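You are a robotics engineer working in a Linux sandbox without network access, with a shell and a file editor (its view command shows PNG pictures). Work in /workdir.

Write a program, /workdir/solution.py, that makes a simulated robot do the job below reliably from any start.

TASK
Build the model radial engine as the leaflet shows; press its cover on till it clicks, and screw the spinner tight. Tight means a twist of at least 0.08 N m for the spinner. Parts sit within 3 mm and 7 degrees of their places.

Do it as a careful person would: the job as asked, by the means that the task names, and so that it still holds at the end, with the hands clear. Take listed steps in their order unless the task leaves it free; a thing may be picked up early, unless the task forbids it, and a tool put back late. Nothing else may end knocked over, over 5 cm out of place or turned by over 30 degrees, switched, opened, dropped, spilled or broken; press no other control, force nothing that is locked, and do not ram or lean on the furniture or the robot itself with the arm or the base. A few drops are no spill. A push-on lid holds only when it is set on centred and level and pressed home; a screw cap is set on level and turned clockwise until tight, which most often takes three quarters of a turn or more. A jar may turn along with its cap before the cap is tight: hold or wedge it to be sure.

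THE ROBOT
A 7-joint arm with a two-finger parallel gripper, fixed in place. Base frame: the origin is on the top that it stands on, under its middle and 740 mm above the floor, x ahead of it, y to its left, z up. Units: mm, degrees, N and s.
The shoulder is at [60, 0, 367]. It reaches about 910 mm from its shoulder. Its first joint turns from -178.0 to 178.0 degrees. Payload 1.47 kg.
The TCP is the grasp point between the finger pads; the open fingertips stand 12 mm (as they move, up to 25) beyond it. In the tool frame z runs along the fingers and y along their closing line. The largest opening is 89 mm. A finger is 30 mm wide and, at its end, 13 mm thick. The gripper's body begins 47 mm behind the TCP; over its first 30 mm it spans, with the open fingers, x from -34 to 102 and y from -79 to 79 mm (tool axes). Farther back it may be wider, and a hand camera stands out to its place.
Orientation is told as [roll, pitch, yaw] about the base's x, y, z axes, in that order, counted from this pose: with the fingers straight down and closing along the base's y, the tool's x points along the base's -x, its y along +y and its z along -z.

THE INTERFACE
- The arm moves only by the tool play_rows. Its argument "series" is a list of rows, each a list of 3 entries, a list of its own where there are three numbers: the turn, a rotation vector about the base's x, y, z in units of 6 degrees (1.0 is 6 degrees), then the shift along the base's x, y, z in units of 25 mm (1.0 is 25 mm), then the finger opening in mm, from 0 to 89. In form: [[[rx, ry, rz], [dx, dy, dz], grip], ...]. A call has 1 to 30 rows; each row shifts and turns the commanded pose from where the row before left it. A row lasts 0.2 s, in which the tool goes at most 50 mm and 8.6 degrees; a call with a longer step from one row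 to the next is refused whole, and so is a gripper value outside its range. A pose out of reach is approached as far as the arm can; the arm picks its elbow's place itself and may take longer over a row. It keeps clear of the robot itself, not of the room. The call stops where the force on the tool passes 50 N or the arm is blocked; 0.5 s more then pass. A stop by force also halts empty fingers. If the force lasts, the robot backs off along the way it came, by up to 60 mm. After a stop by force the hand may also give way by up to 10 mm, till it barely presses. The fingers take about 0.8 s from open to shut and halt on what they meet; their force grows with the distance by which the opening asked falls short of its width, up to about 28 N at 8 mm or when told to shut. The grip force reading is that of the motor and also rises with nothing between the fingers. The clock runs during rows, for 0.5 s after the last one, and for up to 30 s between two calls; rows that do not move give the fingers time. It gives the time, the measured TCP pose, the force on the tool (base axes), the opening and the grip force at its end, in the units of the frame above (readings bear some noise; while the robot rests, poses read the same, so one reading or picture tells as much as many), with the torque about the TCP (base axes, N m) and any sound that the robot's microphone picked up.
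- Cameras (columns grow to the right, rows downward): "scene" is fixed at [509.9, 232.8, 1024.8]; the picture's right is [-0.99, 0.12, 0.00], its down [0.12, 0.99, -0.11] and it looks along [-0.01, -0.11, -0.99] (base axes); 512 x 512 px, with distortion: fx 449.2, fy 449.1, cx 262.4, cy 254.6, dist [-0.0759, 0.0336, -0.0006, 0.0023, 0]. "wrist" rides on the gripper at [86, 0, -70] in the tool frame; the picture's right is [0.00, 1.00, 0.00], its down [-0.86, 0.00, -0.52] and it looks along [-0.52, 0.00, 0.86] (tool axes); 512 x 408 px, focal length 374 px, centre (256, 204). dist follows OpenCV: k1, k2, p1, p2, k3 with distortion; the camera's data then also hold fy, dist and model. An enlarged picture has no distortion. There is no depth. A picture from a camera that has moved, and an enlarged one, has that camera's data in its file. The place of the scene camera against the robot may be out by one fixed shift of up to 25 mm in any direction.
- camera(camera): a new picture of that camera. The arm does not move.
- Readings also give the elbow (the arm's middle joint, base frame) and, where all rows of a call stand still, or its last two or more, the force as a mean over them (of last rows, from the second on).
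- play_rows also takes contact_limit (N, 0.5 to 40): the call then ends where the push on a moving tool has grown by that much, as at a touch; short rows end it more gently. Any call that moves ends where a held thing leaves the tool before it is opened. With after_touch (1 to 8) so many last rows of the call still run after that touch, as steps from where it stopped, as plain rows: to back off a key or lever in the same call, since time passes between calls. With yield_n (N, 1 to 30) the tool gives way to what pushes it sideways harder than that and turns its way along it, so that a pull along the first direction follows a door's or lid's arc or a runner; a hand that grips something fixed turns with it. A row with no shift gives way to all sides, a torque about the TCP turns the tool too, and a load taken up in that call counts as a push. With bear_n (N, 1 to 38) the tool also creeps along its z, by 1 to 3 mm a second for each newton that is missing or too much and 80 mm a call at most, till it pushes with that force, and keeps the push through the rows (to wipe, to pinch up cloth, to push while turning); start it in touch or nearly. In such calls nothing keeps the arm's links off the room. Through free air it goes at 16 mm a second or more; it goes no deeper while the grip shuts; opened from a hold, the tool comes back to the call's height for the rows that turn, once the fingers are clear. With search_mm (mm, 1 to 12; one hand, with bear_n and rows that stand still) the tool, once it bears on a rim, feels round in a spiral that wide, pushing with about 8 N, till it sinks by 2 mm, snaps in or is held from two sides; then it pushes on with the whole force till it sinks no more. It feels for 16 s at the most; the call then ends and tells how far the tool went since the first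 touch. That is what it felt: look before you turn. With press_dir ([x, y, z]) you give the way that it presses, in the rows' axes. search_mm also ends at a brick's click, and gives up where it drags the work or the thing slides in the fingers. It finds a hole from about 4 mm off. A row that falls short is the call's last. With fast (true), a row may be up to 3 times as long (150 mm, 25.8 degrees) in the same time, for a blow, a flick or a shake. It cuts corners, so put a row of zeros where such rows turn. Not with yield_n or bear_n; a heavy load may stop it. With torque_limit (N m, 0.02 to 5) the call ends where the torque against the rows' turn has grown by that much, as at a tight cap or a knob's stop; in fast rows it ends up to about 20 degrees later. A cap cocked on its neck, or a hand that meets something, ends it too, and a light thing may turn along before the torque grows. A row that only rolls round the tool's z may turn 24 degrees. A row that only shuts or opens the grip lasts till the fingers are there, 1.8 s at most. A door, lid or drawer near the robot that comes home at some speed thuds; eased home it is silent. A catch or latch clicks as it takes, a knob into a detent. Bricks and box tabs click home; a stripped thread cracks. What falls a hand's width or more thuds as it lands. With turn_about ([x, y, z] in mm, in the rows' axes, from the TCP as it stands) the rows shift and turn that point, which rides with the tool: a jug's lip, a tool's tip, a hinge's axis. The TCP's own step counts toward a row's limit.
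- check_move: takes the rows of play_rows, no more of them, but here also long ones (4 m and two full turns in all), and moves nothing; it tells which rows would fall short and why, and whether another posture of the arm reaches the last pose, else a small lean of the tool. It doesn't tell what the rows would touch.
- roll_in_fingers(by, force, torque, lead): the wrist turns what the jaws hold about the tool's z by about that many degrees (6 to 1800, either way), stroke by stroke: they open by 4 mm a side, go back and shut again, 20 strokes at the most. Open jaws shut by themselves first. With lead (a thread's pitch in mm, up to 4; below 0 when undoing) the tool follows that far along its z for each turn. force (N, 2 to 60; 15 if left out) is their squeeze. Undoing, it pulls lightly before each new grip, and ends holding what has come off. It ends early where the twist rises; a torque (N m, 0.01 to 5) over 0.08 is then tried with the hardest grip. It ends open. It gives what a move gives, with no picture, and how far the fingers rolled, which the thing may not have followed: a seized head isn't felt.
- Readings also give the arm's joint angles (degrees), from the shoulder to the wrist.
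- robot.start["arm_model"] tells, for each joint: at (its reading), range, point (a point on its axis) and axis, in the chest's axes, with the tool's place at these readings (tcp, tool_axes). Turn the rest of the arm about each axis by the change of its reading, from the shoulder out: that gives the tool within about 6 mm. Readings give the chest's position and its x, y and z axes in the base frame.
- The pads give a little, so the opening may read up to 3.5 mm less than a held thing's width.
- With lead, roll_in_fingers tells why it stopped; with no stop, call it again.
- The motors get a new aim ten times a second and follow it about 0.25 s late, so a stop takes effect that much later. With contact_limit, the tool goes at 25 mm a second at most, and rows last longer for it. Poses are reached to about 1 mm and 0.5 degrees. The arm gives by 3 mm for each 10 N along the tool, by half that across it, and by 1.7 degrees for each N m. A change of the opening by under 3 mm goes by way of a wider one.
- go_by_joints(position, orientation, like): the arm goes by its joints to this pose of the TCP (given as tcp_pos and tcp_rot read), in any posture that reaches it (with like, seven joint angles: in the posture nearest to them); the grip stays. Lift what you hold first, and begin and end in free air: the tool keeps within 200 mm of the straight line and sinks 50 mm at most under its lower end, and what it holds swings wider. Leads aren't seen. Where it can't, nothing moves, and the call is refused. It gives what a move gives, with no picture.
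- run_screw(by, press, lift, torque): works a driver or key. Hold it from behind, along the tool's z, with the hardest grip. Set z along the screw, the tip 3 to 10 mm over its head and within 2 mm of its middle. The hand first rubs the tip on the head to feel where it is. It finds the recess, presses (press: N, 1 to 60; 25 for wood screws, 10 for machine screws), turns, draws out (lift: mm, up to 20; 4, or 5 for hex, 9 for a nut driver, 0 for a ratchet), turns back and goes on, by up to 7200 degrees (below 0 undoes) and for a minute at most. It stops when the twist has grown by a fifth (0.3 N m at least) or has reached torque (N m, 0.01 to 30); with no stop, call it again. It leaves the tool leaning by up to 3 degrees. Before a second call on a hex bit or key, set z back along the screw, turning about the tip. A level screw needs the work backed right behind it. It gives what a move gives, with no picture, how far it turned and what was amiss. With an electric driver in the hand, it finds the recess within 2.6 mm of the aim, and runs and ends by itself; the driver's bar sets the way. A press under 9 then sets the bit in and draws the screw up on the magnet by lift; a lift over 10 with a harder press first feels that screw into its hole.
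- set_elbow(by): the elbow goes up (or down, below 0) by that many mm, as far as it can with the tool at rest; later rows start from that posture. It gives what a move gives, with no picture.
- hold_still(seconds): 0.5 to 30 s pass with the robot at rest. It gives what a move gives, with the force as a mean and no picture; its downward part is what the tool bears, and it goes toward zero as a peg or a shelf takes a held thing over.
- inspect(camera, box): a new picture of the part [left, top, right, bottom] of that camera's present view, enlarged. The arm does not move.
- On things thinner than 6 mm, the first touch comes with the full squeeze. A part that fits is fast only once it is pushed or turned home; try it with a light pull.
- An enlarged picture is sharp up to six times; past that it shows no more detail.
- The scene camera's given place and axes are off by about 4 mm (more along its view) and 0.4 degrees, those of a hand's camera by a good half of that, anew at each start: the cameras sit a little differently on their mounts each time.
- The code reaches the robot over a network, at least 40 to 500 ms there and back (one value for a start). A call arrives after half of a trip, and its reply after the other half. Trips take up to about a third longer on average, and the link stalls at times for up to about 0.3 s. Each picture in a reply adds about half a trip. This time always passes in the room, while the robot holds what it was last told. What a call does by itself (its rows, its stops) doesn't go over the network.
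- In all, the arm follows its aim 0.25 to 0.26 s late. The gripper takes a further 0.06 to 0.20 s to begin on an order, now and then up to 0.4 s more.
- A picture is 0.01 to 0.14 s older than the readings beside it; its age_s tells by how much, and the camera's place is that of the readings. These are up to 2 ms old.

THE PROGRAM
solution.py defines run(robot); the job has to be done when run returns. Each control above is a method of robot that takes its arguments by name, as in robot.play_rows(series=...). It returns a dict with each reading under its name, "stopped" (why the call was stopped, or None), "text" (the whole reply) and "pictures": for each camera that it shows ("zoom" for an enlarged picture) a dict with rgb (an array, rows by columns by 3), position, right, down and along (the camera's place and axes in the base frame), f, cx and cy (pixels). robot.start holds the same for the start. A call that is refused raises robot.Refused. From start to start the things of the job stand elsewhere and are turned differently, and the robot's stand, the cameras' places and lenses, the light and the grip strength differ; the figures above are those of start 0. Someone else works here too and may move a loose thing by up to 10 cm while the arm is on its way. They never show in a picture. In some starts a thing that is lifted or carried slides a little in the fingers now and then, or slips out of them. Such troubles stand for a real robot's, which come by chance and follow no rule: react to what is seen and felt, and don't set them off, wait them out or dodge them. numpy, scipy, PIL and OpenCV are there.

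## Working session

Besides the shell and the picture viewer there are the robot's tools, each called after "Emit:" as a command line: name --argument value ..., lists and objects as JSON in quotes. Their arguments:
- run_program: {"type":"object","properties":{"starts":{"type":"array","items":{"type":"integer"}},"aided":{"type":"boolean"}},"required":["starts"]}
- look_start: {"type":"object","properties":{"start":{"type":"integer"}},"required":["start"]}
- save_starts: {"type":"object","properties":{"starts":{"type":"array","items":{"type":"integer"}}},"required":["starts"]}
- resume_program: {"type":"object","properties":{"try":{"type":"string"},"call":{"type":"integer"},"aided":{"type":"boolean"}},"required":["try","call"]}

Start 0 reads:
t: 0.0
tcp_pos: [289.7, 306.6, 287.5]
tcp_rot: [0.0, 0.0, 0.0]
ft_force: [0.1, 0.1, 0.1]
wrist_torque: [0.02, 0.0, -0.02]
width: 88.9
gripper_force: 0.1
joint angles: [45.8, -14.0, 7.1, 138.3, 2.1, 55.6, -128.5]
elbow: [43.1, -10.0, 663.5]
chest position: [0.2, -0.0, 367.1]
chest axes: [[1.0, 0.0, 0.0], [0.0, 1.0, 0.0], [0.0, 0.0, 1.0]]
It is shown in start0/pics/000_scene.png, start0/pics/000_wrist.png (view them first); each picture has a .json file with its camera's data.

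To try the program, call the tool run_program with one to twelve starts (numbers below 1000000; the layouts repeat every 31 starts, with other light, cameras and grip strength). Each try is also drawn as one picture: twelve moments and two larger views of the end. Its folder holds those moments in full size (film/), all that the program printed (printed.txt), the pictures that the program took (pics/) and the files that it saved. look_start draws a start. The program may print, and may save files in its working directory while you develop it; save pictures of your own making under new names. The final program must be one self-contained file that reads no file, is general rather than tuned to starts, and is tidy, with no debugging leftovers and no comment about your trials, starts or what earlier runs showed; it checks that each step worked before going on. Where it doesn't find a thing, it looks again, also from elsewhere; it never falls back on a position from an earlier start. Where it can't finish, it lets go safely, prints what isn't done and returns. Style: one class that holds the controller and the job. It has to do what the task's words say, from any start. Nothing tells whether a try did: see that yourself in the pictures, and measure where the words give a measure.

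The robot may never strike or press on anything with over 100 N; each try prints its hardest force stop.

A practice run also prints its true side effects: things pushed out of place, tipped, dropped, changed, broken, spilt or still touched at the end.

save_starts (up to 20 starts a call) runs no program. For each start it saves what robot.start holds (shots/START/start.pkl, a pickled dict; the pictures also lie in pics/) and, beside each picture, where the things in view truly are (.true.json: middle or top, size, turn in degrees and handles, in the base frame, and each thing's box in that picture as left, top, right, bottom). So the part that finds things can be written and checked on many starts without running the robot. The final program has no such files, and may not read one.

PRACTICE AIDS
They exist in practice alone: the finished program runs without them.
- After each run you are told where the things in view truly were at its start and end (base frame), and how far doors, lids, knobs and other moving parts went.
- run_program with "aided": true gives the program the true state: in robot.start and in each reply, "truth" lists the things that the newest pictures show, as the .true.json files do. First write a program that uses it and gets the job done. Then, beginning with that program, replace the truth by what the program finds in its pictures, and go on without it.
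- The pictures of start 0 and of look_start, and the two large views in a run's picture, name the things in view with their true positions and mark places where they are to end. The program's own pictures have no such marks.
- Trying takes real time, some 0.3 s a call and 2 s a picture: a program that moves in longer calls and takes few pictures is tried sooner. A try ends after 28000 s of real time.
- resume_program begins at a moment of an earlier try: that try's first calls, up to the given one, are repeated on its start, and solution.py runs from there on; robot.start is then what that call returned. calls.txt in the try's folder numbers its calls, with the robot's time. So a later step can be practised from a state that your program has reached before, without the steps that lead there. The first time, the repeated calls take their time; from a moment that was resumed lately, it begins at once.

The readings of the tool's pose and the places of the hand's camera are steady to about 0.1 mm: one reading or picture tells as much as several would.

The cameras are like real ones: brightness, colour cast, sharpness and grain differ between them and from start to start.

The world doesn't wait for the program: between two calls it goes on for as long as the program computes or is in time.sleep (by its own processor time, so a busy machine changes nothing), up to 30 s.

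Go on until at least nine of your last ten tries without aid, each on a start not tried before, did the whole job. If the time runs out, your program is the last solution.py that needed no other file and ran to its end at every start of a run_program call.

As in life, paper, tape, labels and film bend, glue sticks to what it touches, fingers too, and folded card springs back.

```bash
cd /workdir; ls -laR . | head -50; cat start0/pics/*.json; nproc; free -g
```

```text
.:
total 16
drwxr-xr-x  4 agent agent 4096 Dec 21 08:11 .
drwxr-xr-x 22 root  root  4096 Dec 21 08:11 ..
drwxr-xr-x  2 agent agent 4096 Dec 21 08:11 pics
drwxr-xr-x  3 agent agent 4096 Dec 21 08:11 start0

./pics:
total 8
drwxr-xr-x 2 agent agent 4096 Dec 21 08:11 .
drwxr-xr-x 4 agent agent 4096 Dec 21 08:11 ..

./start0:
total 12
drwxr-xr-x 3 agent agent 4096 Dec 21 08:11 .
drwxr-xr-x 4 agent agent 4096 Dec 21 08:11 ..
drwxr-xr-x 2 agent agent 4096 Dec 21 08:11 pics

./start0/pics:
total 688
drwxr-xr-x 2 agent agent   4096 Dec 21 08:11 .
drwxr-xr-x 3 agent agent   4096 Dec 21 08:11 ..
-rw-r--r-- 1 agent agent    272 Jan  1  1970 000_scene.json
-rw-r--r-- 1 agent agent 374617 Jan  1  1970 000_scene.png
-rw-r--r-- 1 agent agent    194 Jan  1  1970 000_wrist.json
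-rw-r--r-- 1 agent agent 310744 Jan  1  1970 000_wrist.png
{"position": [509.9, 232.8, 1024.8], "right": [-0.993, 0.118, 0.0], "down": [0.1173, 0.9873, -0.1068], "along": [-0.0126, -0.106, -0.9943], "f": 449.2, "cx": 262.4, "cy": 254.6, "fy": 449.1, "dist": [-0.0759, 0.0336, -0.0006, 0.0023, 0], "model": "radial", "age_s": 0.028}{"position": [203.1, 306.4, 357.7], "right": [0.0008, 1.0, -0.0003], "down": [0.8558, -0.0005, 0.5172], "along": [0.5172, -0.0007, -0.8558], "f": 373.7, "cx": 256.0, "cy": 204.0, "age_s": 0.028}2
               total        used        free      shared  buff/cache   available
Mem:               3           0           3           0           0           3
Swap:              0           0           0
```

View /workdir/start0/pics/000_scene.png

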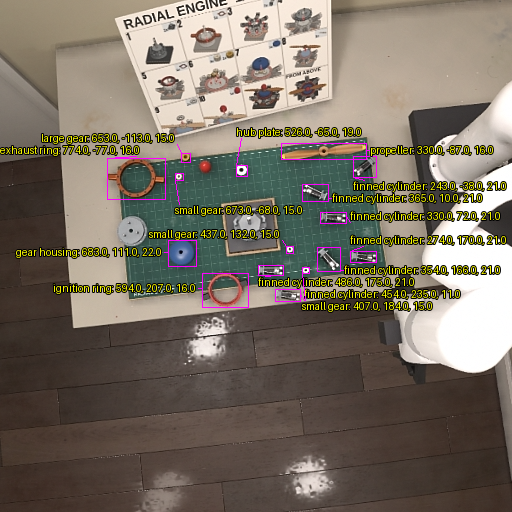

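View /workdir/start0/pics/000_wrist.png

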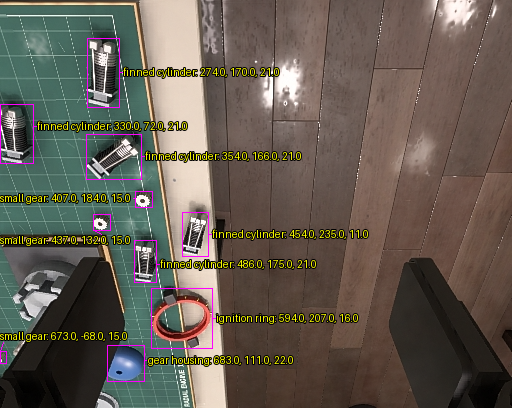

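Emit:
save_starts --starts '[0,1,2,3,4,5,6,7,8,9,10,11,12,13,14,15]'

```text
shots/0: start.pkl, pics/000_scene.true.json, pics/000_wrist.true.json
shots/1: start.pkl, pics/000_scene.true.json, pics/000_wrist.true.json
shots/2: start.pkl, pics/000_scene.true.json, pics/000_wrist.true.json
shots/3: start.pkl, pics/000_scene.true.json, pics/000_wrist.true.json
shots/4: start.pkl, pics/000_scene.true.json, pics/000_wrist.true.json
shots/5: start.pkl, pics/000_scene.true.json, pics/000_wrist.true.json
shots/6: start.pkl, pics/000_scene.true.json, pics/000_wrist.true.json
shots/7: start.pkl, pics/000_scene.true.json, pics/000_wrist.true.json
shots/8: start.pkl, pics/000_scene.true.json, pics/000_wrist.true.json
shots/9: start.pkl, pics/000_scene.true.json, pics/000_wrist.true.json
shots/10: start.pkl, pics/000_scene.true.json, pics/000_wrist.true.json
shots/11: start.pkl, pics/000_scene.true.json, pics/000_wrist.true.json
shots/12: start.pkl, pics/000_scene.true.json, pics/000_wrist.true.json
shots/13: start.pkl, pics/000_scene.true.json, pics/000_wrist.true.json
shots/14: start.pkl, pics/000_scene.true.json, pics/000_wrist.true.json
shots/15: start.pkl, pics/000_scene.true.json, pics/000_wrist.true.json
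```

```bash
cd /workdir; ls shots/0 shots/0/pics; cat shots/0/pics/000_scene.true.json; echo; python3 -c "
import pickle
d=pickle.load(open('shots/0/start.pkl','rb'))
for k,v in d.items():
    if k=='pictures':
        for c,p in v.items(): print(c,{a:(b if a!='rgb' else b.shape) for a,b in p.items()})
    else: print(k,':',v)
"; python3 --version; pip list 2>/dev/null
```

```text
shots/0:
pics
start.pkl

shots/0/pics:
000_scene.json
000_scene.png
000_scene.true.json
000_wrist.json
000_wrist.png
000_wrist.true.json
{"time_s": 0.0, "things": [{"name": "exhaust ring", "centre": [774.0, -77.0, 16.0], "size": [136.0, 92.0, 12.0], "yaw": 169.0, "tilt": 0, "foot_top_z": [10.0, 22.0], "box": [107, 158, 165, 199]}, {"name": "finned cylinder", "centre": [486.0, 175.0, 21.0], "size": [55.0, 22.0, 22.0], "yaw": 170.0, "tilt": 0, "foot_top_z": [10.0, 32.0], "box": [258, 265, 283, 275]}, {"name": "finned cylinder", "centre": [243.0, -38.0, 21.0], "size": [55.0, 22.0, 22.0], "yaw": 33.0, "tilt": 0, "foot_top_z": [10.0, 32.0], "box": [353, 156, 376, 177]}, {"name": "finned cylinder", "centre": [454.0, 235.0, 11.0], "size": [55.0, 22.0, 22.0], "yaw": 164.0, "tilt": 0, "foot_top_z": [0.0, 22.0], "box": [275, 289, 300, 301]}, {"name": "finned cylinder", "centre": [354.0, 166.0, 21.0], "size": [55.0, 22.0, 22.0], "yaw": 123.0, "tilt": 0, "foot_top_z": [10.0, 32.0], "box": [317, 247, 340, 271]}, {"name": "finned cylinder", "centre": [365.0, 10.0, 21.0], "size": [55.0, 22.0, 22.0], "yaw": -29.0, "tilt": 0, "foot_top_z": [10.0, 32.0], "box": [302, 184, 328, 201]}, {"name": "finned cylinder", "centre": [330.0, 72.0, 21.0], "size": [55.0, 22.0, 22.0], "yaw": 167.0, "tilt": 0, "foot_top_z": [10.0, 32.0], "box": [320, 212, 346, 223]}, {"name": "finned cylinder", "centre": [274.0, 170.0, 21.0],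 "size": [55.0, 22.0, 22.0], "yaw": 166.0, "tilt": 0, "foot_top_z": [10.0, 32.0], "box": [350, 251, 376, 262]}, {"name": "ignition ring", "centre": [594.0, 207.0, 16.0], "size": [108.0, 76.0, 12.0], "yaw": -167.0, "tilt": 15, "foot_top_z": [-3.0, 35.0], "box": [202, 273, 248, 307]}, {"name": "large gear", "centre": [653.0, -113.0, 15.0], "size": [19.0, 19.0, 10.0], "yaw": -135.0, "tilt": 0, "foot_top_z": [10.0, 20.0], "box": [181, 153, 190, 162]}, {"name": "small gear", "centre": [407.0, 184.0, 15.0], "size": [14.0, 14.0, 10.0], "yaw": 51.0, "tilt": 0, "foot_top_z": [10.0, 20.0], "box": [302, 267, 309, 273]}, {"name": "small gear", "centre": [437.0, 132.0, 15.0], "size": [14.0, 14.0, 10.0], "yaw": 147.0, "tilt": 0, "foot_top_z": [10.0, 20.0], "box": [286, 246, 293, 253]}, {"name": "small gear", "centre": [673.0, -68.0, 15.0], "size": [14.0, 14.0, 10.0], "yaw": -165.0, "tilt": 0, "foot_top_z": [10.0, 20.0], "box": [175, 173, 183, 180]}, {"name": "gear housing", "centre": [683.0, 111.0, 22.0], "size": [59.0, 58.0, 23.0], "yaw": 90.0, "tilt": 0, "foot_top_z": [10.0, 33.0], "box": [168, 240, 196, 266]}, {"name": "propeller", "centre": [330.0, -87.0, 16.0], "size": [200.0, 24.0, 11.0], "yaw": 180.0, "tilt": 0, "foot_top_z": [10.0, 21.0], "box": [281, 143, 366, 159]}, {"name": "hub plate", "centre": [526.0, -65.0, 19.0], "size": [26.0, 26.0, 4.0], "yaw": 180.0, "tilt": 0, "foot_top_z": [17.0, 21.0], "box": [236, 165, 247, 176]}]}
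stopped : None
text : t: 0.0
tcp_pos: [289.7, 306.6, 287.5]
tcp_rot: [0.0, 0.0, 0.0]
ft_force: [0.1, 0.1, 0.1]
wrist_torque: [0.02, 0.0, -0.02]
width: 88.9
gripper_force: 0.1
joint angles: [45.8, -14.0, 7.1, 138.3, 2.1, 55.6, -128.5]
elbow: [43.1, -10.0, 663.5]
chest position: [0.2, -0.0, 367.1]
chest axes: [[1.0, 0.0, 0.0], [0.0, 1.0, 0.0], [0.0, 0.0, 1.0]]
t : 0.0
tcp_pos : [289.7, 306.6, 287.5]
tcp_rot : [0.0, 0.0, 0.0]
ft_force : [0.1, 0.1, 0.1]
wrist_torque : [0.02, 0.0, -0.02]
width : 88.9
gripper_force : 0.1
joint angles : [45.8, -14.0, 7.1, 138.3, 2.1, 55.6, -128.5]
elbow : [43.1, -10.0, 663.5]
chest position : [0.2, -0.0, 367.1]
chest axes : [[1.0, 0.0, 0.0], [0.0, 1.0, 0.0], [0.0, 0.0, 1.0]]
scene {'position': array([ 509.9,  232.8, 1024.8]), 'right': array([-0.993,  0.118,  0.   ]), 'down': array([ 0.1173,  0.9873, -0.1068]), 'along': array([-0.0126, -0.106 , -0.9943]), 'f': 449.2, 'cx': 262.4, 'cy': 254.6, 'fy': 449.1, 'dist': array([-0.0759,  0.0336, -0.0006,  0.0023,  0.    ]), 'model': 'radial', 'age_s': 0.028, 'rgb': (512, 512, 3)}
wrist {'position': array([203.1, 306.4, 357.7]), 'right': array([ 8.e-04,  1.e+00, -3.e-04]), 'down': array([ 8.558e-01, -5.000e-04,  5.172e-01]), 'along': array([ 5.172e-01, -7.000e-04, -8.558e-01]), 'f': 373.7, 'cx': 256.0, 'cy': 204.0, 'age_s': 0.028, 'rgb': (408, 512, 3)}
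arm_model : {'at': [45.75, -14.02, 7.11, 138.31, 2.06, 55.61, -128.51], 'range': [[-175.0, 175.0], [-116.0, 118.0], [-175.0, 175.0], [-3.0, 181.0], [-175.0, 175.0], [-95.0, 178.0], [-175.0, 175.0]], 'point': [[60.0, 0.0, 0.0], [60.0, 0.0, 0.0], [10.5, -50.8, 284.3], [41.1, -10.1, 296.9], [242.2, 247.0, 167.5], [242.2, 247.0, 167.5], [289.5, 306.5, 70.5]], 'axis': [[0.0, 0.0, 1.0], [-0.7163, 0.6978, 0.0], [-0.169, -0.1735, 0.9702], [-0.7946, 0.6064, -0.03], [0.514, 0.6457, -0.5647], [-0.7825, 0.6227, -0.0003], [0.0003, 0.0, -1.0]], 'slides': [False, False, False, False, False, False, False], 'tcp': [289.6, 306.5, -79.3], 'tool_axes': [[-1.0, 0.0, -0.0003], [0.0, 1.0, 0.0], [0.0003, 0.0, -1.0]]}
Python 3.13.15
```

```bash
cd /workdir; python3 -c "
import numpy,scipy,cv2,PIL;print(numpy.__version__,scipy.__version__,cv2.__version__,PIL.__version__)
import pickle,numpy as np
ims=[pickle.load(open(f'shots/{i}/start.pkl','rb'))['pictures']['scene']['rgb'] for i in range(16)]
for k in range(2):
    g=np.vstack([np.hstack(ims[k*6+r*3:k*6+r*3+3]) for r in range(2)])
    cv2.imwrite(f'/tmp/g{k}.png',g[:,:,::-1])
for i in range(16):
    d=pickle.load(open(f'shots/{i}/start.pkl','rb'));print(i,d['tcp_pos'],d['tcp_rot'],d['pictures']['scene']['position'],d['pictures']['scene']['along'],d['pictures']['scene']['f'],d['joint angles'])
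"; python3 -c "import matplotlib" ; python3 -c "import torch"; which gcc g++
```

```text
2.3.5 1.16.1 4.12.0 12.3.0
0 [289.7, 306.6, 287.5] [0.0, 0.0, 0.0] [ 509.9  232.8 1024.8] [-0.0126 -0.106  -0.9943] 449.2 [45.8, -14.0, 7.1, 138.3, 2.1, 55.6, -128.5]
1 [233.6, 286.4, 285.0] [0.0, 0.0, 0.0] [ 552.3  302.4 1034.3] [ 0.0057 -0.1342 -0.9909] 507.2 [51.7, -23.8, 6.7, 147.1, 3.2, 56.6, -123.9]
2 [442.4, -17.2, 322.9] [0.0, 0.0, 0.0] [914.4 466.3 835.6] [-0.4361 -0.3588 -0.8253] 536.3 [72.9, -42.3, -62.4, 131.8, -38.1, 74.9, -150.3]
3 [457.9, 134.8, 353.2] [0.0, 0.0, 0.0] [1011.8  360.6  784.7] [-0.5787 -0.2474 -0.7771] 507.9 [97.4, -32.3, -66.0, 122.0, -30.4, 74.7, -136.0]
4 [416.1, 116.2, 358.2] [0.0, 0.0, 0.0] [297.2 546.6 948.6] [ 0.2067 -0.2573 -0.944 ] 434.8 [70.2, -28.5, -44.2, 130.5, -20.5, 71.9, -143.7]
5 [461.1, 269.1, 285.4] [0.0, 0.0, 0.0] [ 802.2  400.1 1011. ] [-0.2971 -0.2432 -0.9234] 544.7 [13.2, 5.4, 21.2, 118.1, -2.3, 56.9, -144.4]
6 [371.7, 123.6, 338.9] [0.0, 0.0, 0.0] [1163.1  303.7  658. ] [-0.7851 -0.0538 -0.617 ] 444.0 [67.1, -35.2, -38.2, 139.6, -22.2, 70.8, -138.1]
7 [409.8, -154.3, 355.7] [0.0, 0.0, 0.0] [637.1 399.3 992.2] [-0.1649 -0.3407 -0.9256] 545.0 [-45.3, -19.0, 19.2, 130.3, 6.6, 67.9, 150.4]
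8 [340.4, 118.8, 265.5] [0.0, 0.0, 0.0] [789.7 391.  968.8] [-0.3016 -0.1609 -0.9398] 476.1 [56.7, -33.8, -32.6, 153.7, -20.8, 57.5, -139.8]
9 [270.0, 265.1, 264.1] [0.0, 0.0, 0.0] [ 642.5  420.5 1008.4] [-0.1194 -0.1959 -0.9733] 453.1 [44.2, -21.2, 7.2, 148.8, 3.3, 52.3, -131.1]
10 [348.2, 345.5, 320.6] [0.0, 0.0, 0.0] [688.3 389.4 995.8] [-0.1478 -0.255  -0.9556] 495.2 [42.5, -3.3, 7.5, 121.7, 0.5, 61.6, -130.2]
11 [195.5, -325.6, 282.0] [0.0, 0.0, 0.0] [ 746.1 -342.5 1277.2] [-0.3268 -0.0208 -0.9449] 638.2 [-72.6, -19.7, 5.0, 144.4, 2.0, 55.2, 110.9]
12 [432.7, 45.7, 311.8] [0.0, 0.0, 0.0] [ 758.2  310.  1025.9] [-0.1602 -0.2442 -0.9564] 543.3 [80.6, -42.4, -61.9, 134.4, -38.4, 73.1, -140.6]
13 [246.3, 338.6, 337.7] [0.0, 0.0, 0.0] [ 570.   396.9 1005.4] [-0.016  -0.2376 -0.9712] 502.9 [52.8, -16.4, 7.7, 131.9, 2.4, 64.4, -120.9]
14 [297.2, 377.7, 313.8] [0.0, 0.0, 0.0] [531.8 386.4 987.6] [-0.0373 -0.2645 -0.9637] 515.5 [51.4, -3.6, 6.4, 123.2, 0.5, 60.4, -122.5]
15 [372.2, -121.8, 268.2] [0.0, 0.0, 0.0] [1097.9  640.3  674.2] [-0.5988 -0.4766 -0.6437] 565.3 [-57.4, -26.7, 34.7, 148.3, 18.0, 55.6, 143.9]Traceback (most recent call last):
  File "<string>", line 1, in <module>
    import matplotlib
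ModuleNotFoundError: No module named 'matplotlib'
Traceback (most recent call last):
  File "<string>", line 1, in <module>
    import torch
ModuleNotFoundError: No module named 'torch'
which: no gcc in (/usr/local/sbin:/usr/local/bin:/usr/sbin:/usr/bin:/sbin:/bin)
which: no g++ in (/usr/local/sbin:/usr/local/bin:/usr/sbin:/usr/bin:/sbin:/bin)
```

View /tmp/g0.png

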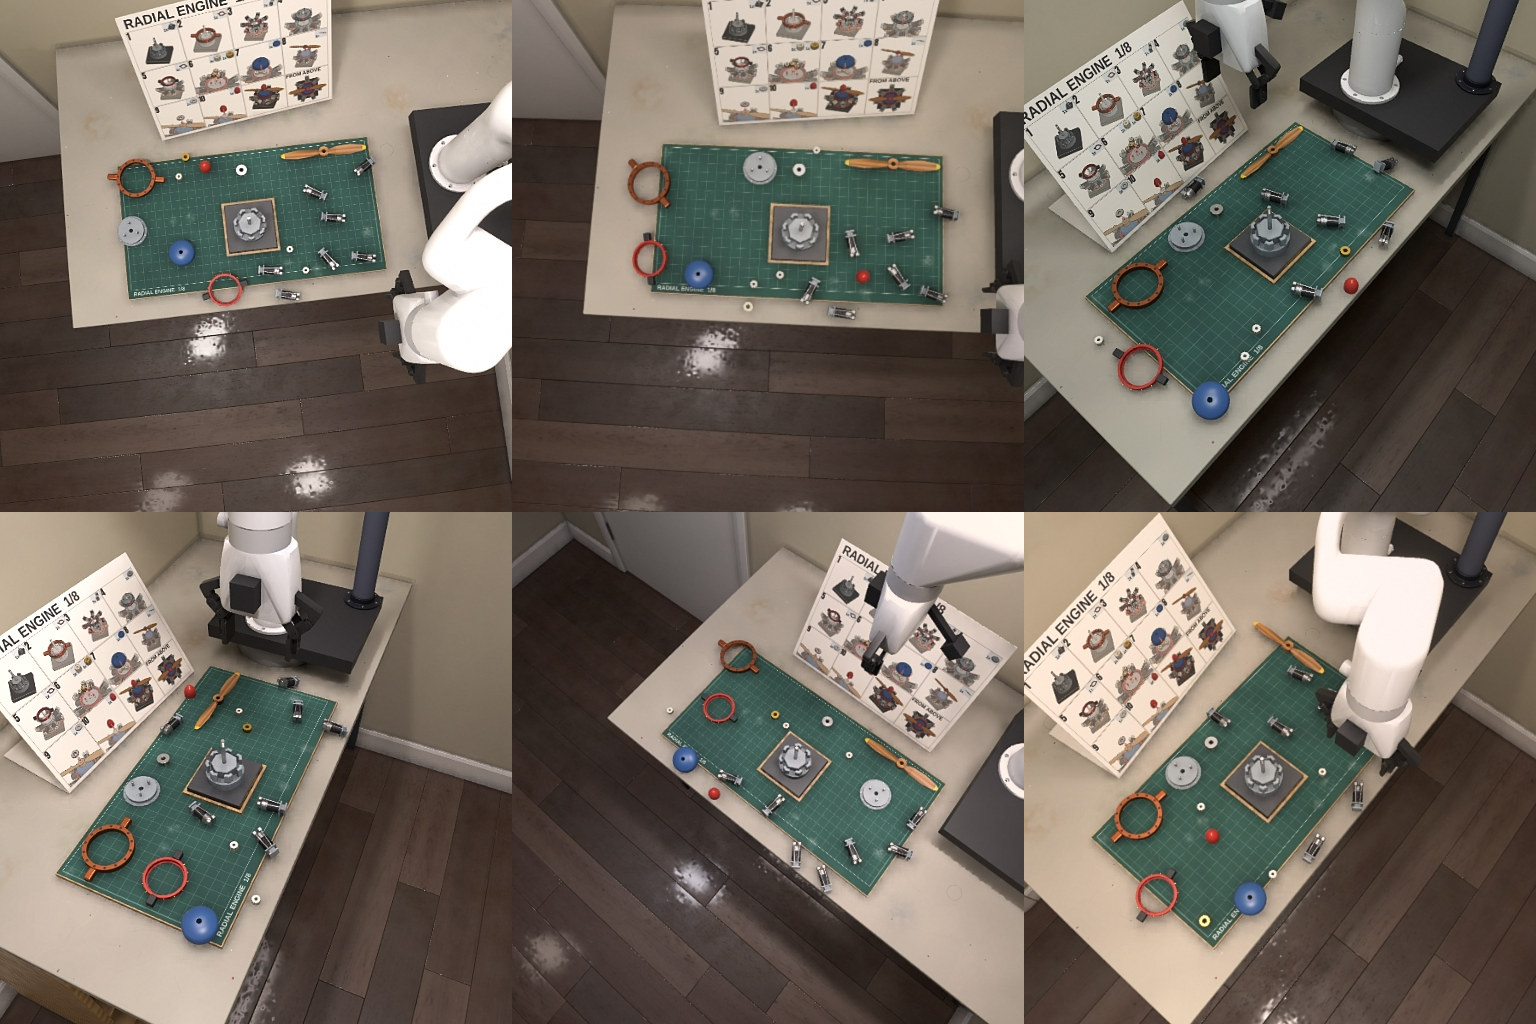

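View /tmp/g1.png

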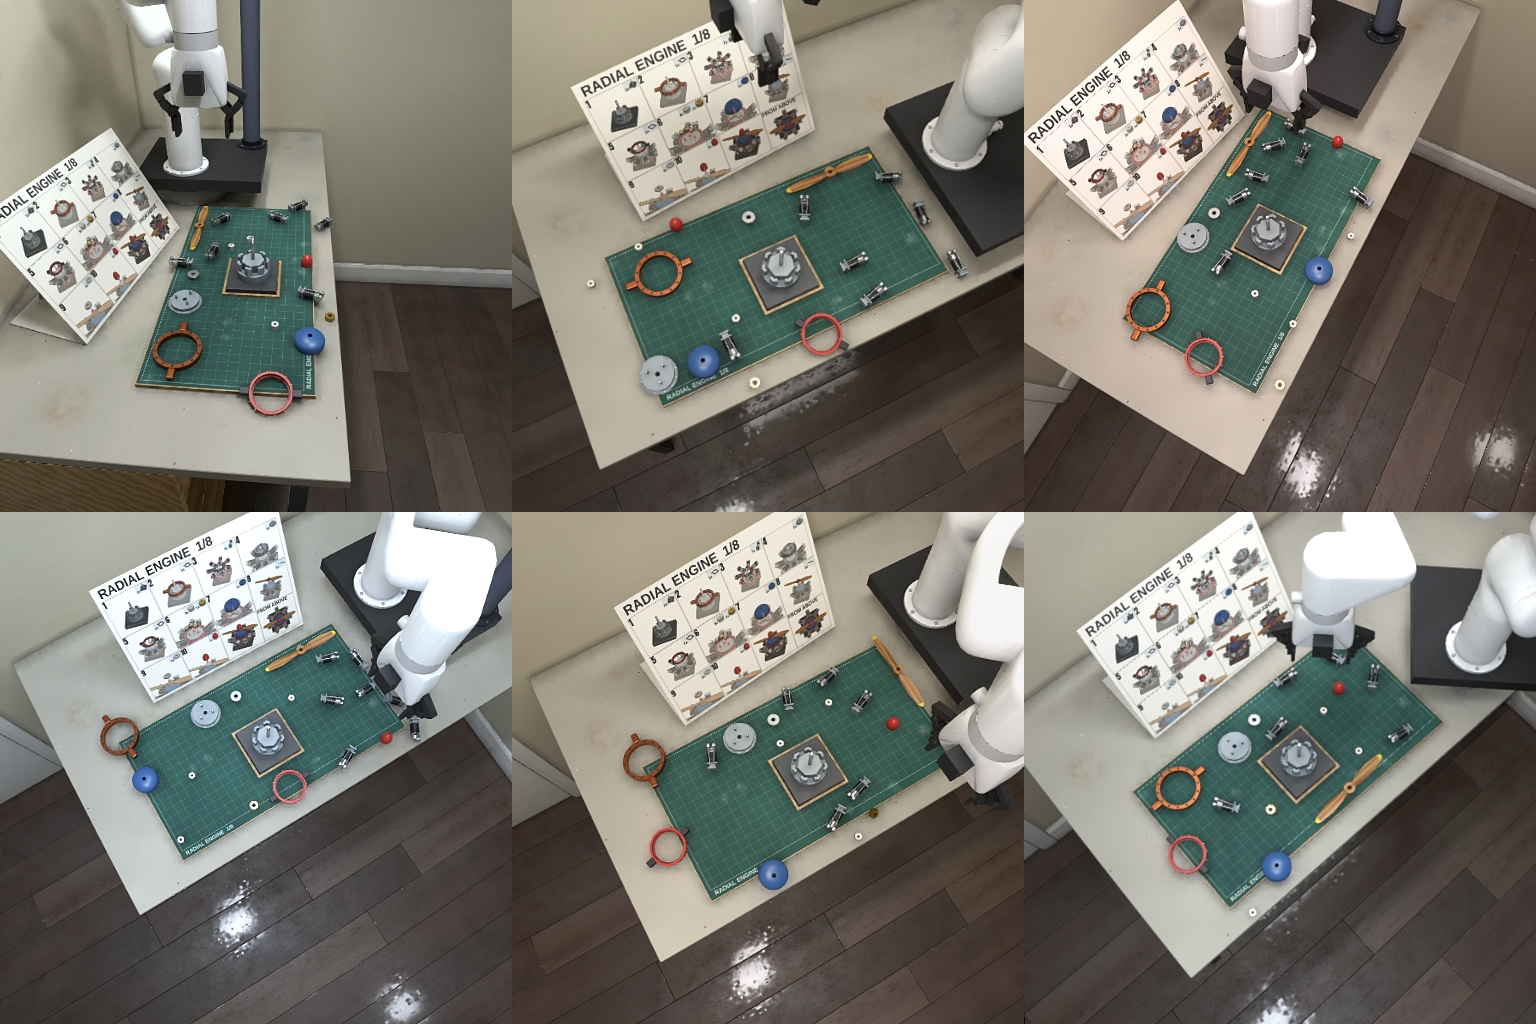

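```bash
cd /workdir; cat > solution.py <<'E'
import numpy as np, cv2
def run(robot):
    print(robot.start.keys())
    print(robot.start.get('truth'))
    k=0
    for box in [(50,10,310,230),(70,60,170,160),(140,35,240,135),(210,15,310,115),(100,125,200,225),(165,90,265,190),(220,65,320,165),(225,225,315,315)]:
        r=robot.inspect(camera='scene',box=list(box))
        p=r['pictures']['zoom']
        print(box,{a:(b if a!='rgb' else b.shape) for a,b in p.items()})
E
python3 - <<'E'
import json
for i in range(16):
    t=json.load(open(f'/workdir/shots/{i}/pics/000_scene.true.json'))['things']
    from collections import Counter
    print(i,dict(Counter(x['name'] for x in t)))
E
```

```text
0 {'exhaust ring': 1, 'finned cylinder': 7, 'ignition ring': 1, 'large gear': 1, 'small gear': 3, 'gear housing': 1, 'propeller': 1, 'hub plate': 1}
1 {'exhaust ring': 1, 'finned cylinder': 7, 'ignition ring': 1, 'large gear': 1, 'small gear': 3, 'gear housing': 1, 'propeller': 1, 'hub plate': 1}
2 {'exhaust ring': 1, 'finned cylinder': 7, 'ignition ring': 1, 'large gear': 1, 'small gear': 3, 'gear housing': 1, 'propeller': 1, 'hub plate': 1}
3 {'exhaust ring': 1, 'finned cylinder': 7, 'ignition ring': 1, 'large gear': 1, 'small gear': 3, 'gear housing': 1, 'propeller': 1, 'hub plate': 1}
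4 {'exhaust ring': 1, 'finned cylinder': 7, 'ignition ring': 1, 'large gear': 1, 'small gear': 3, 'gear housing': 1, 'propeller': 1, 'hub plate': 1}
5 {'exhaust ring': 1, 'finned cylinder': 7, 'ignition ring': 1, 'large gear': 1, 'small gear': 3, 'gear housing': 1, 'propeller': 1, 'hub plate': 1}
6 {'exhaust ring': 1, 'finned cylinder': 7, 'ignition ring': 1, 'large gear': 1, 'small gear': 3, 'gear housing': 1, 'propeller': 1, 'hub plate': 1}
7 {'exhaust ring': 1, 'finned cylinder': 7, 'ignition ring': 1, 'large gear': 1, 'small gear': 3, 'gear housing': 1, 'propeller': 1, 'hub plate': 1}
8 {'exhaust ring': 1, 'finned cylinder': 7, 'ignition ring': 1, 'large gear': 1, 'small gear': 3, 'gear housing': 1, 'propeller': 1, 'hub plate': 1}
9 {'exhaust ring': 1, 'finned cylinder': 7, 'ignition ring': 1, 'large gear': 1, 'small gear': 3, 'gear housing': 1, 'propeller': 1, 'hub plate': 1}
10 {'exhaust ring': 1, 'finned cylinder': 6, 'ignition ring': 1, 'large gear': 1, 'small gear': 3, 'gear housing': 1, 'propeller': 1, 'hub plate': 1, 'crankcase cover': 1}
11 {'exhaust ring': 1, 'finned cylinder': 6, 'ignition ring': 1, 'large gear': 1, 'small gear': 3, 'gear housing': 1, 'propeller': 1, 'hub plate': 1, 'crankcase cover': 1}
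12 {'exhaust ring': 1, 'finned cylinder': 7, 'ignition ring': 1, 'large gear': 1, 'small gear': 3, 'gear housing': 1, 'hub plate': 1, 'crankcase cover': 1}
13 {'exhaust ring': 1, 'finned cylinder': 7, 'ignition ring': 1, 'large gear': 1, 'small gear': 3, 'gear housing': 1, 'propeller': 1, 'hub plate': 1}
14 {'exhaust ring': 1, 'finned cylinder': 7, 'ignition ring': 1, 'large gear': 1, 'small gear': 3, 'gear housing': 1, 'propeller': 1, 'hub plate': 1}
15 {'exhaust ring': 1, 'finned cylinder': 7, 'ignition ring': 1, 'large gear': 1, 'small gear': 3, 'gear housing': 1, 'propeller': 1, 'hub plate': 1}
```

Emit:
run_program --starts '[7]' --aided true

```text
start 7: the program ran to its end; ended at 5 s after 8 calls; force stops 0; side effects: none; picture: runs/002_start7/film.png
truly, at the start (base frame, mm): exhaust ring middle [682.0, -31.0, 16.0], turned 179.0 degrees; finned cylinder middle [154.0, 76.0, 11.0], turned 78.0 degrees; finned cylinder middle [334.0, 112.0, 21.0], turned -180.0 degrees; finned cylinder middle [615.0, 158.0, 21.0], turned 91.0 degrees; finned cylinder middle [368.0, -33.0, 21.0], turned -117.0 degrees; finned cylinder middle [332.0, 186.0, 21.0], turned -168.0 degrees; finned cylinder middle [150.0, 198.0, 11.0], turned -94.0 degrees; finned cylinder middle [177.0, -24.0, 21.0], turned 157.0 degrees; ignition ring middle [454.0, 209.0, 15.0], turned -51.0 degrees; large gear middle [602.0, 235.0, 5.0], turned 174.0 degrees; small gear middle [698.0, -101.0, 15.0], turned -64.0 degrees; small gear middle [810.0, -74.0, 5.0], turned 37.0 degrees; small gear middle [584.0, 114.0, 15.0], turned -87.0 degrees; gear housing middle [670.0, 163.0, 22.0], turned 180.0 degrees; propeller middle [280.0, -87.0, 16.0], turned 180.0 degrees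; hub plate middle [476.0, -65.0, 19.0], turned 180.0 degrees
truly, at the end (base frame, mm): exhaust ring middle [682.0, -31.0, 16.0], turned 179.0 degrees; finned cylinder middle [154.0, 76.0, 11.0], turned 78.0 degrees; finned cylinder middle [334.0, 112.0, 21.0], turned -180.0 degrees; finned cylinder middle [615.0, 158.0, 21.0], turned 91.0 degrees; finned cylinder middle [368.0, -33.0, 21.0], turned -117.0 degrees; finned cylinder middle [332.0, 186.0, 21.0], turned -168.0 degrees; finned cylinder middle [150.0, 198.0, 11.0], turned -94.0 degrees; finned cylinder middle [177.0, -24.0, 21.0], turned 157.0 degrees; ignition ring middle [454.0, 209.0, 15.0], turned -51.0 degrees; large gear middle [602.0, 235.0, 5.0], turned 174.0 degrees; small gear middle [698.0, -101.0, 15.0], turned -64.0 degrees; small gear middle [810.0, -74.0, 5.0], turned 37.0 degrees; small gear middle [584.0, 114.0, 15.0], turned -87.0 degrees; gear housing middle [670.0, 163.0, 22.0], turned 180.0 degrees; propeller middle [280.0, -87.0, 16.0], turned 180.0 degrees; hub plate middle [476.0, -65.0, 19.0], turned 180.0 degrees
: 0, 'foot_top_z': [10.0, 33.0]}, {'name': 'propeller', 'centre': [280.0, -87.0, 16.0], 'size': [200.0, 24.0, 11.0], 'yaw': 180.0, 'tilt': 0, 'foot_top_z': [10.0, 21.0]}, {'name': 'hub plate', 'centre': [476.0, -65.0, 19.0], 'size': [26.0, 26.0, 4.0], 'yaw': 180.0, 'tilt': 0, 'foot_top_z': [17.0, 21.0]}]
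(50, 10, 310, 230) {'position': array([637.1, 399.3, 992.2]), 'right': array([-0.9002,  0.4356,  0.    ]), 'down': array([ 0.4031,  0.8332, -0.3785]), 'along': array([-0.1649, -0.3407, -0.9256]), 'f': 1047.9, 'cx': 419.7, 'cy': 520.5, 'age_s': 0.046, 'rgb': (512, 512, 3)}
(70, 60, 170, 160) {'position': array([637.1, 399.3, 992.2]), 'right': array([-0.9002,  0.4356,  0.    ]), 'down': array([ 0.4031,  0.8332, -0.3785]), 'along': array([-0.1649, -0.3407, -0.9256]), 'f': 2695.9, 'cx': 971.7, 'cy': 981.4, 'age_s': 0.052, 'rgb': (512, 512, 3)}
(140, 35, 240, 135) {'position': array([637.1, 399.3, 992.2]), 'right': array([-0.9002,  0.4356,  0.    ]), 'down': array([ 0.4031,  0.8332, -0.3785]), 'along': array([-0.1649, -0.3407, -0.9256]), 'f': 2707.0, 'cx': 621.3, 'cy': 1108.0, 'age_s': 0.038, 'rgb': (512, 512, 3)}
(210, 15, 310, 115) {'position': array([637.1, 399.3, 992.2]), 'right': array([-0.9002,  0.4356,  0.    ]), 'down': array([ 0.4031,  0.8332, -0.3785]), 'along': array([-0.1649, -0.3407, -0.9256]), 'f': 2713.8, 'cx': 269.4, 'cy': 1210.2, 'age_s': 0.054, 'rgb': (512, 512, 3)}
(100, 125, 200, 225) {'position': array([637.1, 399.3, 992.2]), 'right': array([-0.9002,  0.4356,  0.    ]), 'down': array([ 0.4031,  0.8332, -0.3785]), 'along': array([-0.1649, -0.3407, -0.9256]), 'f': 2736.4, 'cx': 825.7, 'cy': 659.4, 'age_s': 0.049, 'rgb': (512, 512, 3)}
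(165, 90, 265, 190) {'position': array([637.1, 399.3, 992.2]), 'right': array([-0.9002,  0.4356,  0.    ]), 'down': array([ 0.4031,  0.8332, -0.3785]), 'along': array([-0.1649, -0.3407, -0.9256]), 'f': 2747.9, 'cx': 497.7, 'cy': 837.8, 'age_s': 0.022, 'rgb': (512, 512, 3)}
(220, 65, 320, 165) {'position': array([637.1, 399.3, 992.2]), 'right': array([-0.9002,  0.4356,  0.    ]), 'down': array([ 0.4031,  0.8332, -0.3785]), 'along': array([-0.1649, -0.3407, -0.9256]), 'f': 2745.6, 'cx': 218.2, 'cy': 963.9, 'age_s': 0.038, 'rgb': (512, 512, 3)}
(225, 225, 315, 315) {'position': array([637.1, 399.3, 992.2]), 'right': array([-0.9002,  0.4356,  0.    ]), 'down': array([ 0.4031,  0.8332, -0.3785]), 'along': array([-0.1649, -0.3407, -0.9256]), 'f': 3095.3, 'cx': 212.9, 'cy': 168.0, 'age_s': 0.053, 'rgb': (512, 512, 3)}
```

```bash
cd /workdir; ls -R runs/002_start7; cat runs/002_start7/calls.txt; head -c 5000 runs/002_start7/printed.txt
```

```text
runs/002_start7:
calls.txt
film
film.png
pics
printed.txt
solution.py

runs/002_start7/film:
00_0s.png
01_0s.png
02_0s.png
03_0s.png
04_0s.png
05_0s.png
06_5s.png
07_5s.png
08_5s.png
09_5s.png
10_5s.png
11_5s.png

runs/002_start7/pics:
000_scene.json
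000_scene.png
000_wrist.json
000_wrist.png
001_zoom.json
001_zoom.png
002_zoom.json
002_zoom.png
003_zoom.json
003_zoom.png
004_zoom.json
004_zoom.png
005_zoom.json
005_zoom.png
006_zoom.json
006_zoom.png
007_zoom.json
007_zoom.png
008_zoom.json
008_zoom.png
1 0.2 s inspect
2 0.9 s inspect
3 1.5 s inspect
4 2.2 s inspect
5 2.8 s inspect
6 3.4 s inspect
7 4.1 s inspect
8 4.7 s inspect
dict_keys(['stopped', 'text', 't', 'tcp_pos', 'tcp_rot', 'ft_force', 'wrist_torque', 'width', 'gripper_force', 'joint angles', 'elbow', 'chest position', 'chest axes', 'truth', 'pictures', 'arm_model'])
[{'name': 'exhaust ring', 'centre': [682.0, -31.0, 16.0], 'size': [136.0, 92.0, 12.0], 'yaw': 179.0, 'tilt': 0, 'foot_top_z': [10.0, 22.0]}, {'name': 'finned cylinder', 'centre': [154.0, 76.0, 11.0], 'size': [55.0, 22.0, 22.0], 'yaw': 78.0, 'tilt': 0, 'foot_top_z': [0.0, 22.0]}, {'name': 'finned cylinder', 'centre': [334.0, 112.0, 21.0], 'size': [55.0, 22.0, 22.0], 'yaw': -180.0, 'tilt': 0, 'foot_top_z': [10.0, 32.0]}, {'name': 'finned cylinder', 'centre': [615.0, 158.0, 21.0], 'size': [55.0, 22.0, 22.0], 'yaw': 91.0, 'tilt': 0, 'foot_top_z': [10.0, 32.0]}, {'name': 'finned cylinder', 'centre': [368.0, -33.0, 21.0], 'size': [55.0, 22.0, 22.0], 'yaw': -117.0, 'tilt': 0, 'foot_top_z': [10.0, 32.0]}, {'name': 'finned cylinder', 'centre': [332.0, 186.0, 21.0], 'size': [55.0, 22.0, 22.0], 'yaw': -168.0, 'tilt': 0, 'foot_top_z': [10.0, 32.0]}, {'name': 'finned cylinder', 'centre': [150.0, 198.0, 11.0], 'size': [55.0, 22.0, 22.0], 'yaw': -94.0, 'tilt': 0, 'foot_top_z': [0.0, 22.0]}, {'name': 'finned cylinder', 'centre': [177.0, -24.0, 21.0], 'size': [55.0, 22.0, 22.0], 'yaw': 157.0, 'tilt': 0, 'foot_top_z': [10.0, 32.0]}, {'name': 'ignition ring', 'centre': [454.0, 209.0, 15.0], 'size': [108.0, 76.0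, 12.0], 'yaw': -51.0, 'tilt': 12, 'foot_top_z': [-4.0, 35.0]}, {'name': 'large gear', 'centre': [602.0, 235.0, 5.0], 'size': [19.0, 19.0, 10.0], 'yaw': 174.0, 'tilt': 0, 'foot_top_z': [0.0, 10.0]}, {'name': 'small gear', 'centre': [698.0, -101.0, 15.0], 'size': [14.0, 14.0, 10.0], 'yaw': -64.0, 'tilt': 0, 'foot_top_z': [10.0, 20.0]}, {'name': 'small gear', 'centre': [810.0, -74.0, 5.0], 'size': [14.0, 14.0, 10.0], 'yaw': 37.0, 'tilt': 0, 'foot_top_z': [0.0, 10.0]}, {'name': 'small gear', 'centre': [584.0, 114.0, 15.0], 'size': [14.0, 14.0, 10.0], 'yaw': -87.0, 'tilt': 0, 'foot_top_z': [10.0, 20.0]}, {'name': 'gear housing', 'centre': [670.0, 163.0, 22.0], 'size': [59.0, 58.0, 23.0], 'yaw': 180.0, 'tilt': 0, 'foot_top_z': [10.0, 33.0]}, {'name': 'propeller', 'centre': [280.0, -87.0, 16.0], 'size': [200.0, 24.0, 11.0], 'yaw': 180.0, 'tilt': 0, 'foot_top_z': [10.0, 21.0]}, {'name': 'hub plate', 'centre': [476.0, -65.0, 19.0], 'size': [26.0, 26.0, 4.0], 'yaw': 180.0, 'tilt': 0, 'foot_top_z': [17.0, 21.0]}]
(50, 10, 310, 230) {'position': array([637.1, 399.3, 992.2]), 'right': array([-0.9002,  0.4356,  0.    ]), 'down': array([ 0.4031,  0.8332, -0.3785]), 'along': array([-0.1649, -0.3407, -0.9256]), 'f': 1047.9, 'cx': 419.7, 'cy': 520.5, 'age_s': 0.046, 'rgb': (512, 512, 3)}
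(70, 60, 170, 160) {'position': array([637.1, 399.3, 992.2]), 'right': array([-0.9002,  0.4356,  0.    ]), 'down': array([ 0.4031,  0.8332, -0.3785]), 'along': array([-0.1649, -0.3407, -0.9256]), 'f': 2695.9, 'cx': 971.7, 'cy': 981.4, 'age_s': 0.052, 'rgb': (512, 512, 3)}
(140, 35, 240, 135) {'position': array([637.1, 399.3, 992.2]), 'right': array([-0.9002,  0.4356,  0.    ]), 'down': array([ 0.4031,  0.8332, -0.3785]), 'along': array([-0.1649, -0.3407, -0.9256]), 'f': 2707.0, 'cx': 621.3, 'cy': 1108.0, 'age_s': 0.038, 'rgb': (512, 512, 3)}
(210, 15, 310, 115) {'position': array([637.1, 399.3, 992.2]), 'right': array([-0.9002,  0.4356,  0.    ]), 'down': array([ 0.4031,  0.8332, -0.3785]), 'along': array([-0.1649, -0.3407, -0.9256]), 'f': 2713.8, 'cx': 269.4, 'cy': 1210.2, 'age_s': 0.054, 'rgb': (512, 512, 3)}
(100, 125, 200, 225) {'position': array([637.1, 399.3, 992.2]), 'right': array([-0.9002,  0.4356,  0.    ]), 'down': array([ 0.4031,  0.8332, -0.3785]), 'along': array([-0.1649, -0.3407, -0.9256]), 'f': 2736.4, 'cx': 825.7, 'cy': 659.4, 'age_s': 0.049, 'rgb': (512, 512, 3)}
(165, 90, 265, 190) {'position': array([637.1, 399.3, 992.2]), 'right': array([-0.9002,  0.4356,  0.    ]), 'down': array([ 0.4031,  0.8332, -0.3785]), 'along': array([-0.1649, -0.3407, -0.9256]), 'f': 2747.9, 'cx': 497.7, 'cy': 837.8, 'age_s': 0.022, 'rgb': (512, 512, 3)}
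(220, 65, 320, 165) {'position': array([637.1, 399.3, 992.2]), 'right': array([-0.9002,  0.4356,  0.    ]), 'down': array([ 0.4031,  0.8332, -0.3785]), 'along': array([-0.1649, -0.3407, -0.9256]), 'f': 2745.6, 'cx': 218.2, 'cy': 963.9, 'age_s': 0.038, 'rgb': (512, 512, 3)}
(225, 225, 315, 315) {'position': array([637.1, 399.3, 992.2]), 'right': array([-0.9002,  0.4356,  0.    ]), 'down': array([ 0.4031,  0.8332, -0.3785]), 'along': array([-0.1649, -0.3407, -0.9256]), 'f': 3095.3, 'cx': 212.9, 'cy': 168.0, 'age_s': 0.053, 'rgb': (512, 512, 3)}
```

View /workdir/runs/002_start7/film.png

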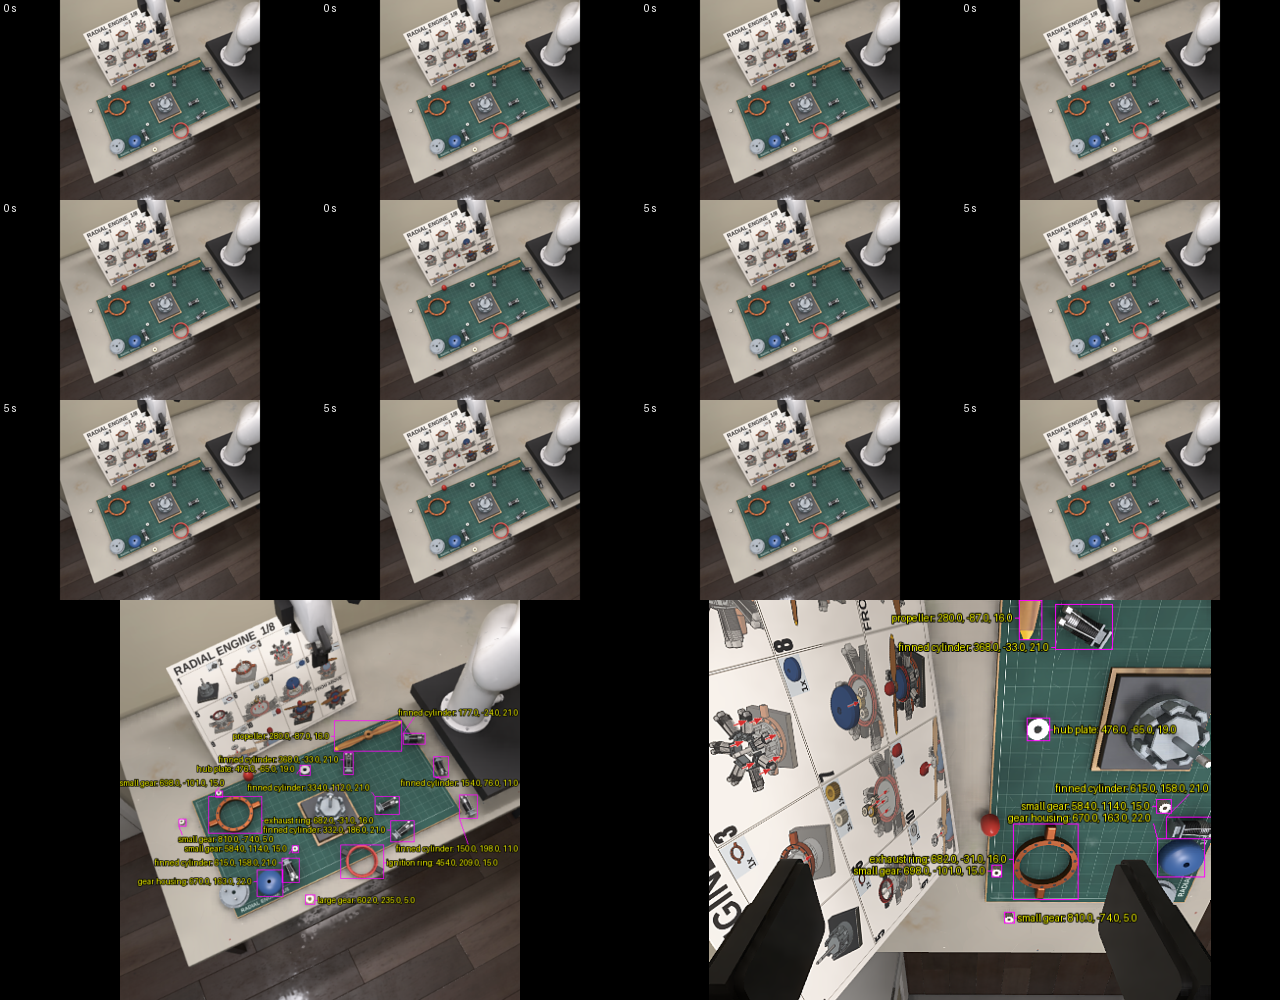

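```bash
cd /workdir; cat > tile.py <<'E'
import sys,cv2,numpy as np
def tile(paths,out,cols=3,scale=1.0):
    ims=[cv2.imread(p) if isinstance(p,str) else p for p in paths]
    ims=[cv2.resize(i,None,fx=scale,fy=scale,interpolation=cv2.INTER_AREA if scale<1 else cv2.INTER_CUBIC) for i in ims]
    h=max(i.shape[0] for i in ims);w=max(i.shape[1] for i in ims)
    rows=(len(ims)+cols-1)//cols
    g=np.zeros((rows*h,cols*w,3),np.uint8)
    for k,i in enumerate(ims):
        r,c=divmod(k,cols);g[r*h:r*h+i.shape[0],c*w:c*w+i.shape[1]]=i
    cv2.imwrite(out,g)
if __name__=='__main__':
    tile(sys.argv[4:],sys.argv[1],int(sys.argv[2]),float(sys.argv[3]))
E
python3 tile.py /tmp/a.png 3 1 runs/002_start7/pics/00[2-7]_zoom.png
```

```text
(no output)
```

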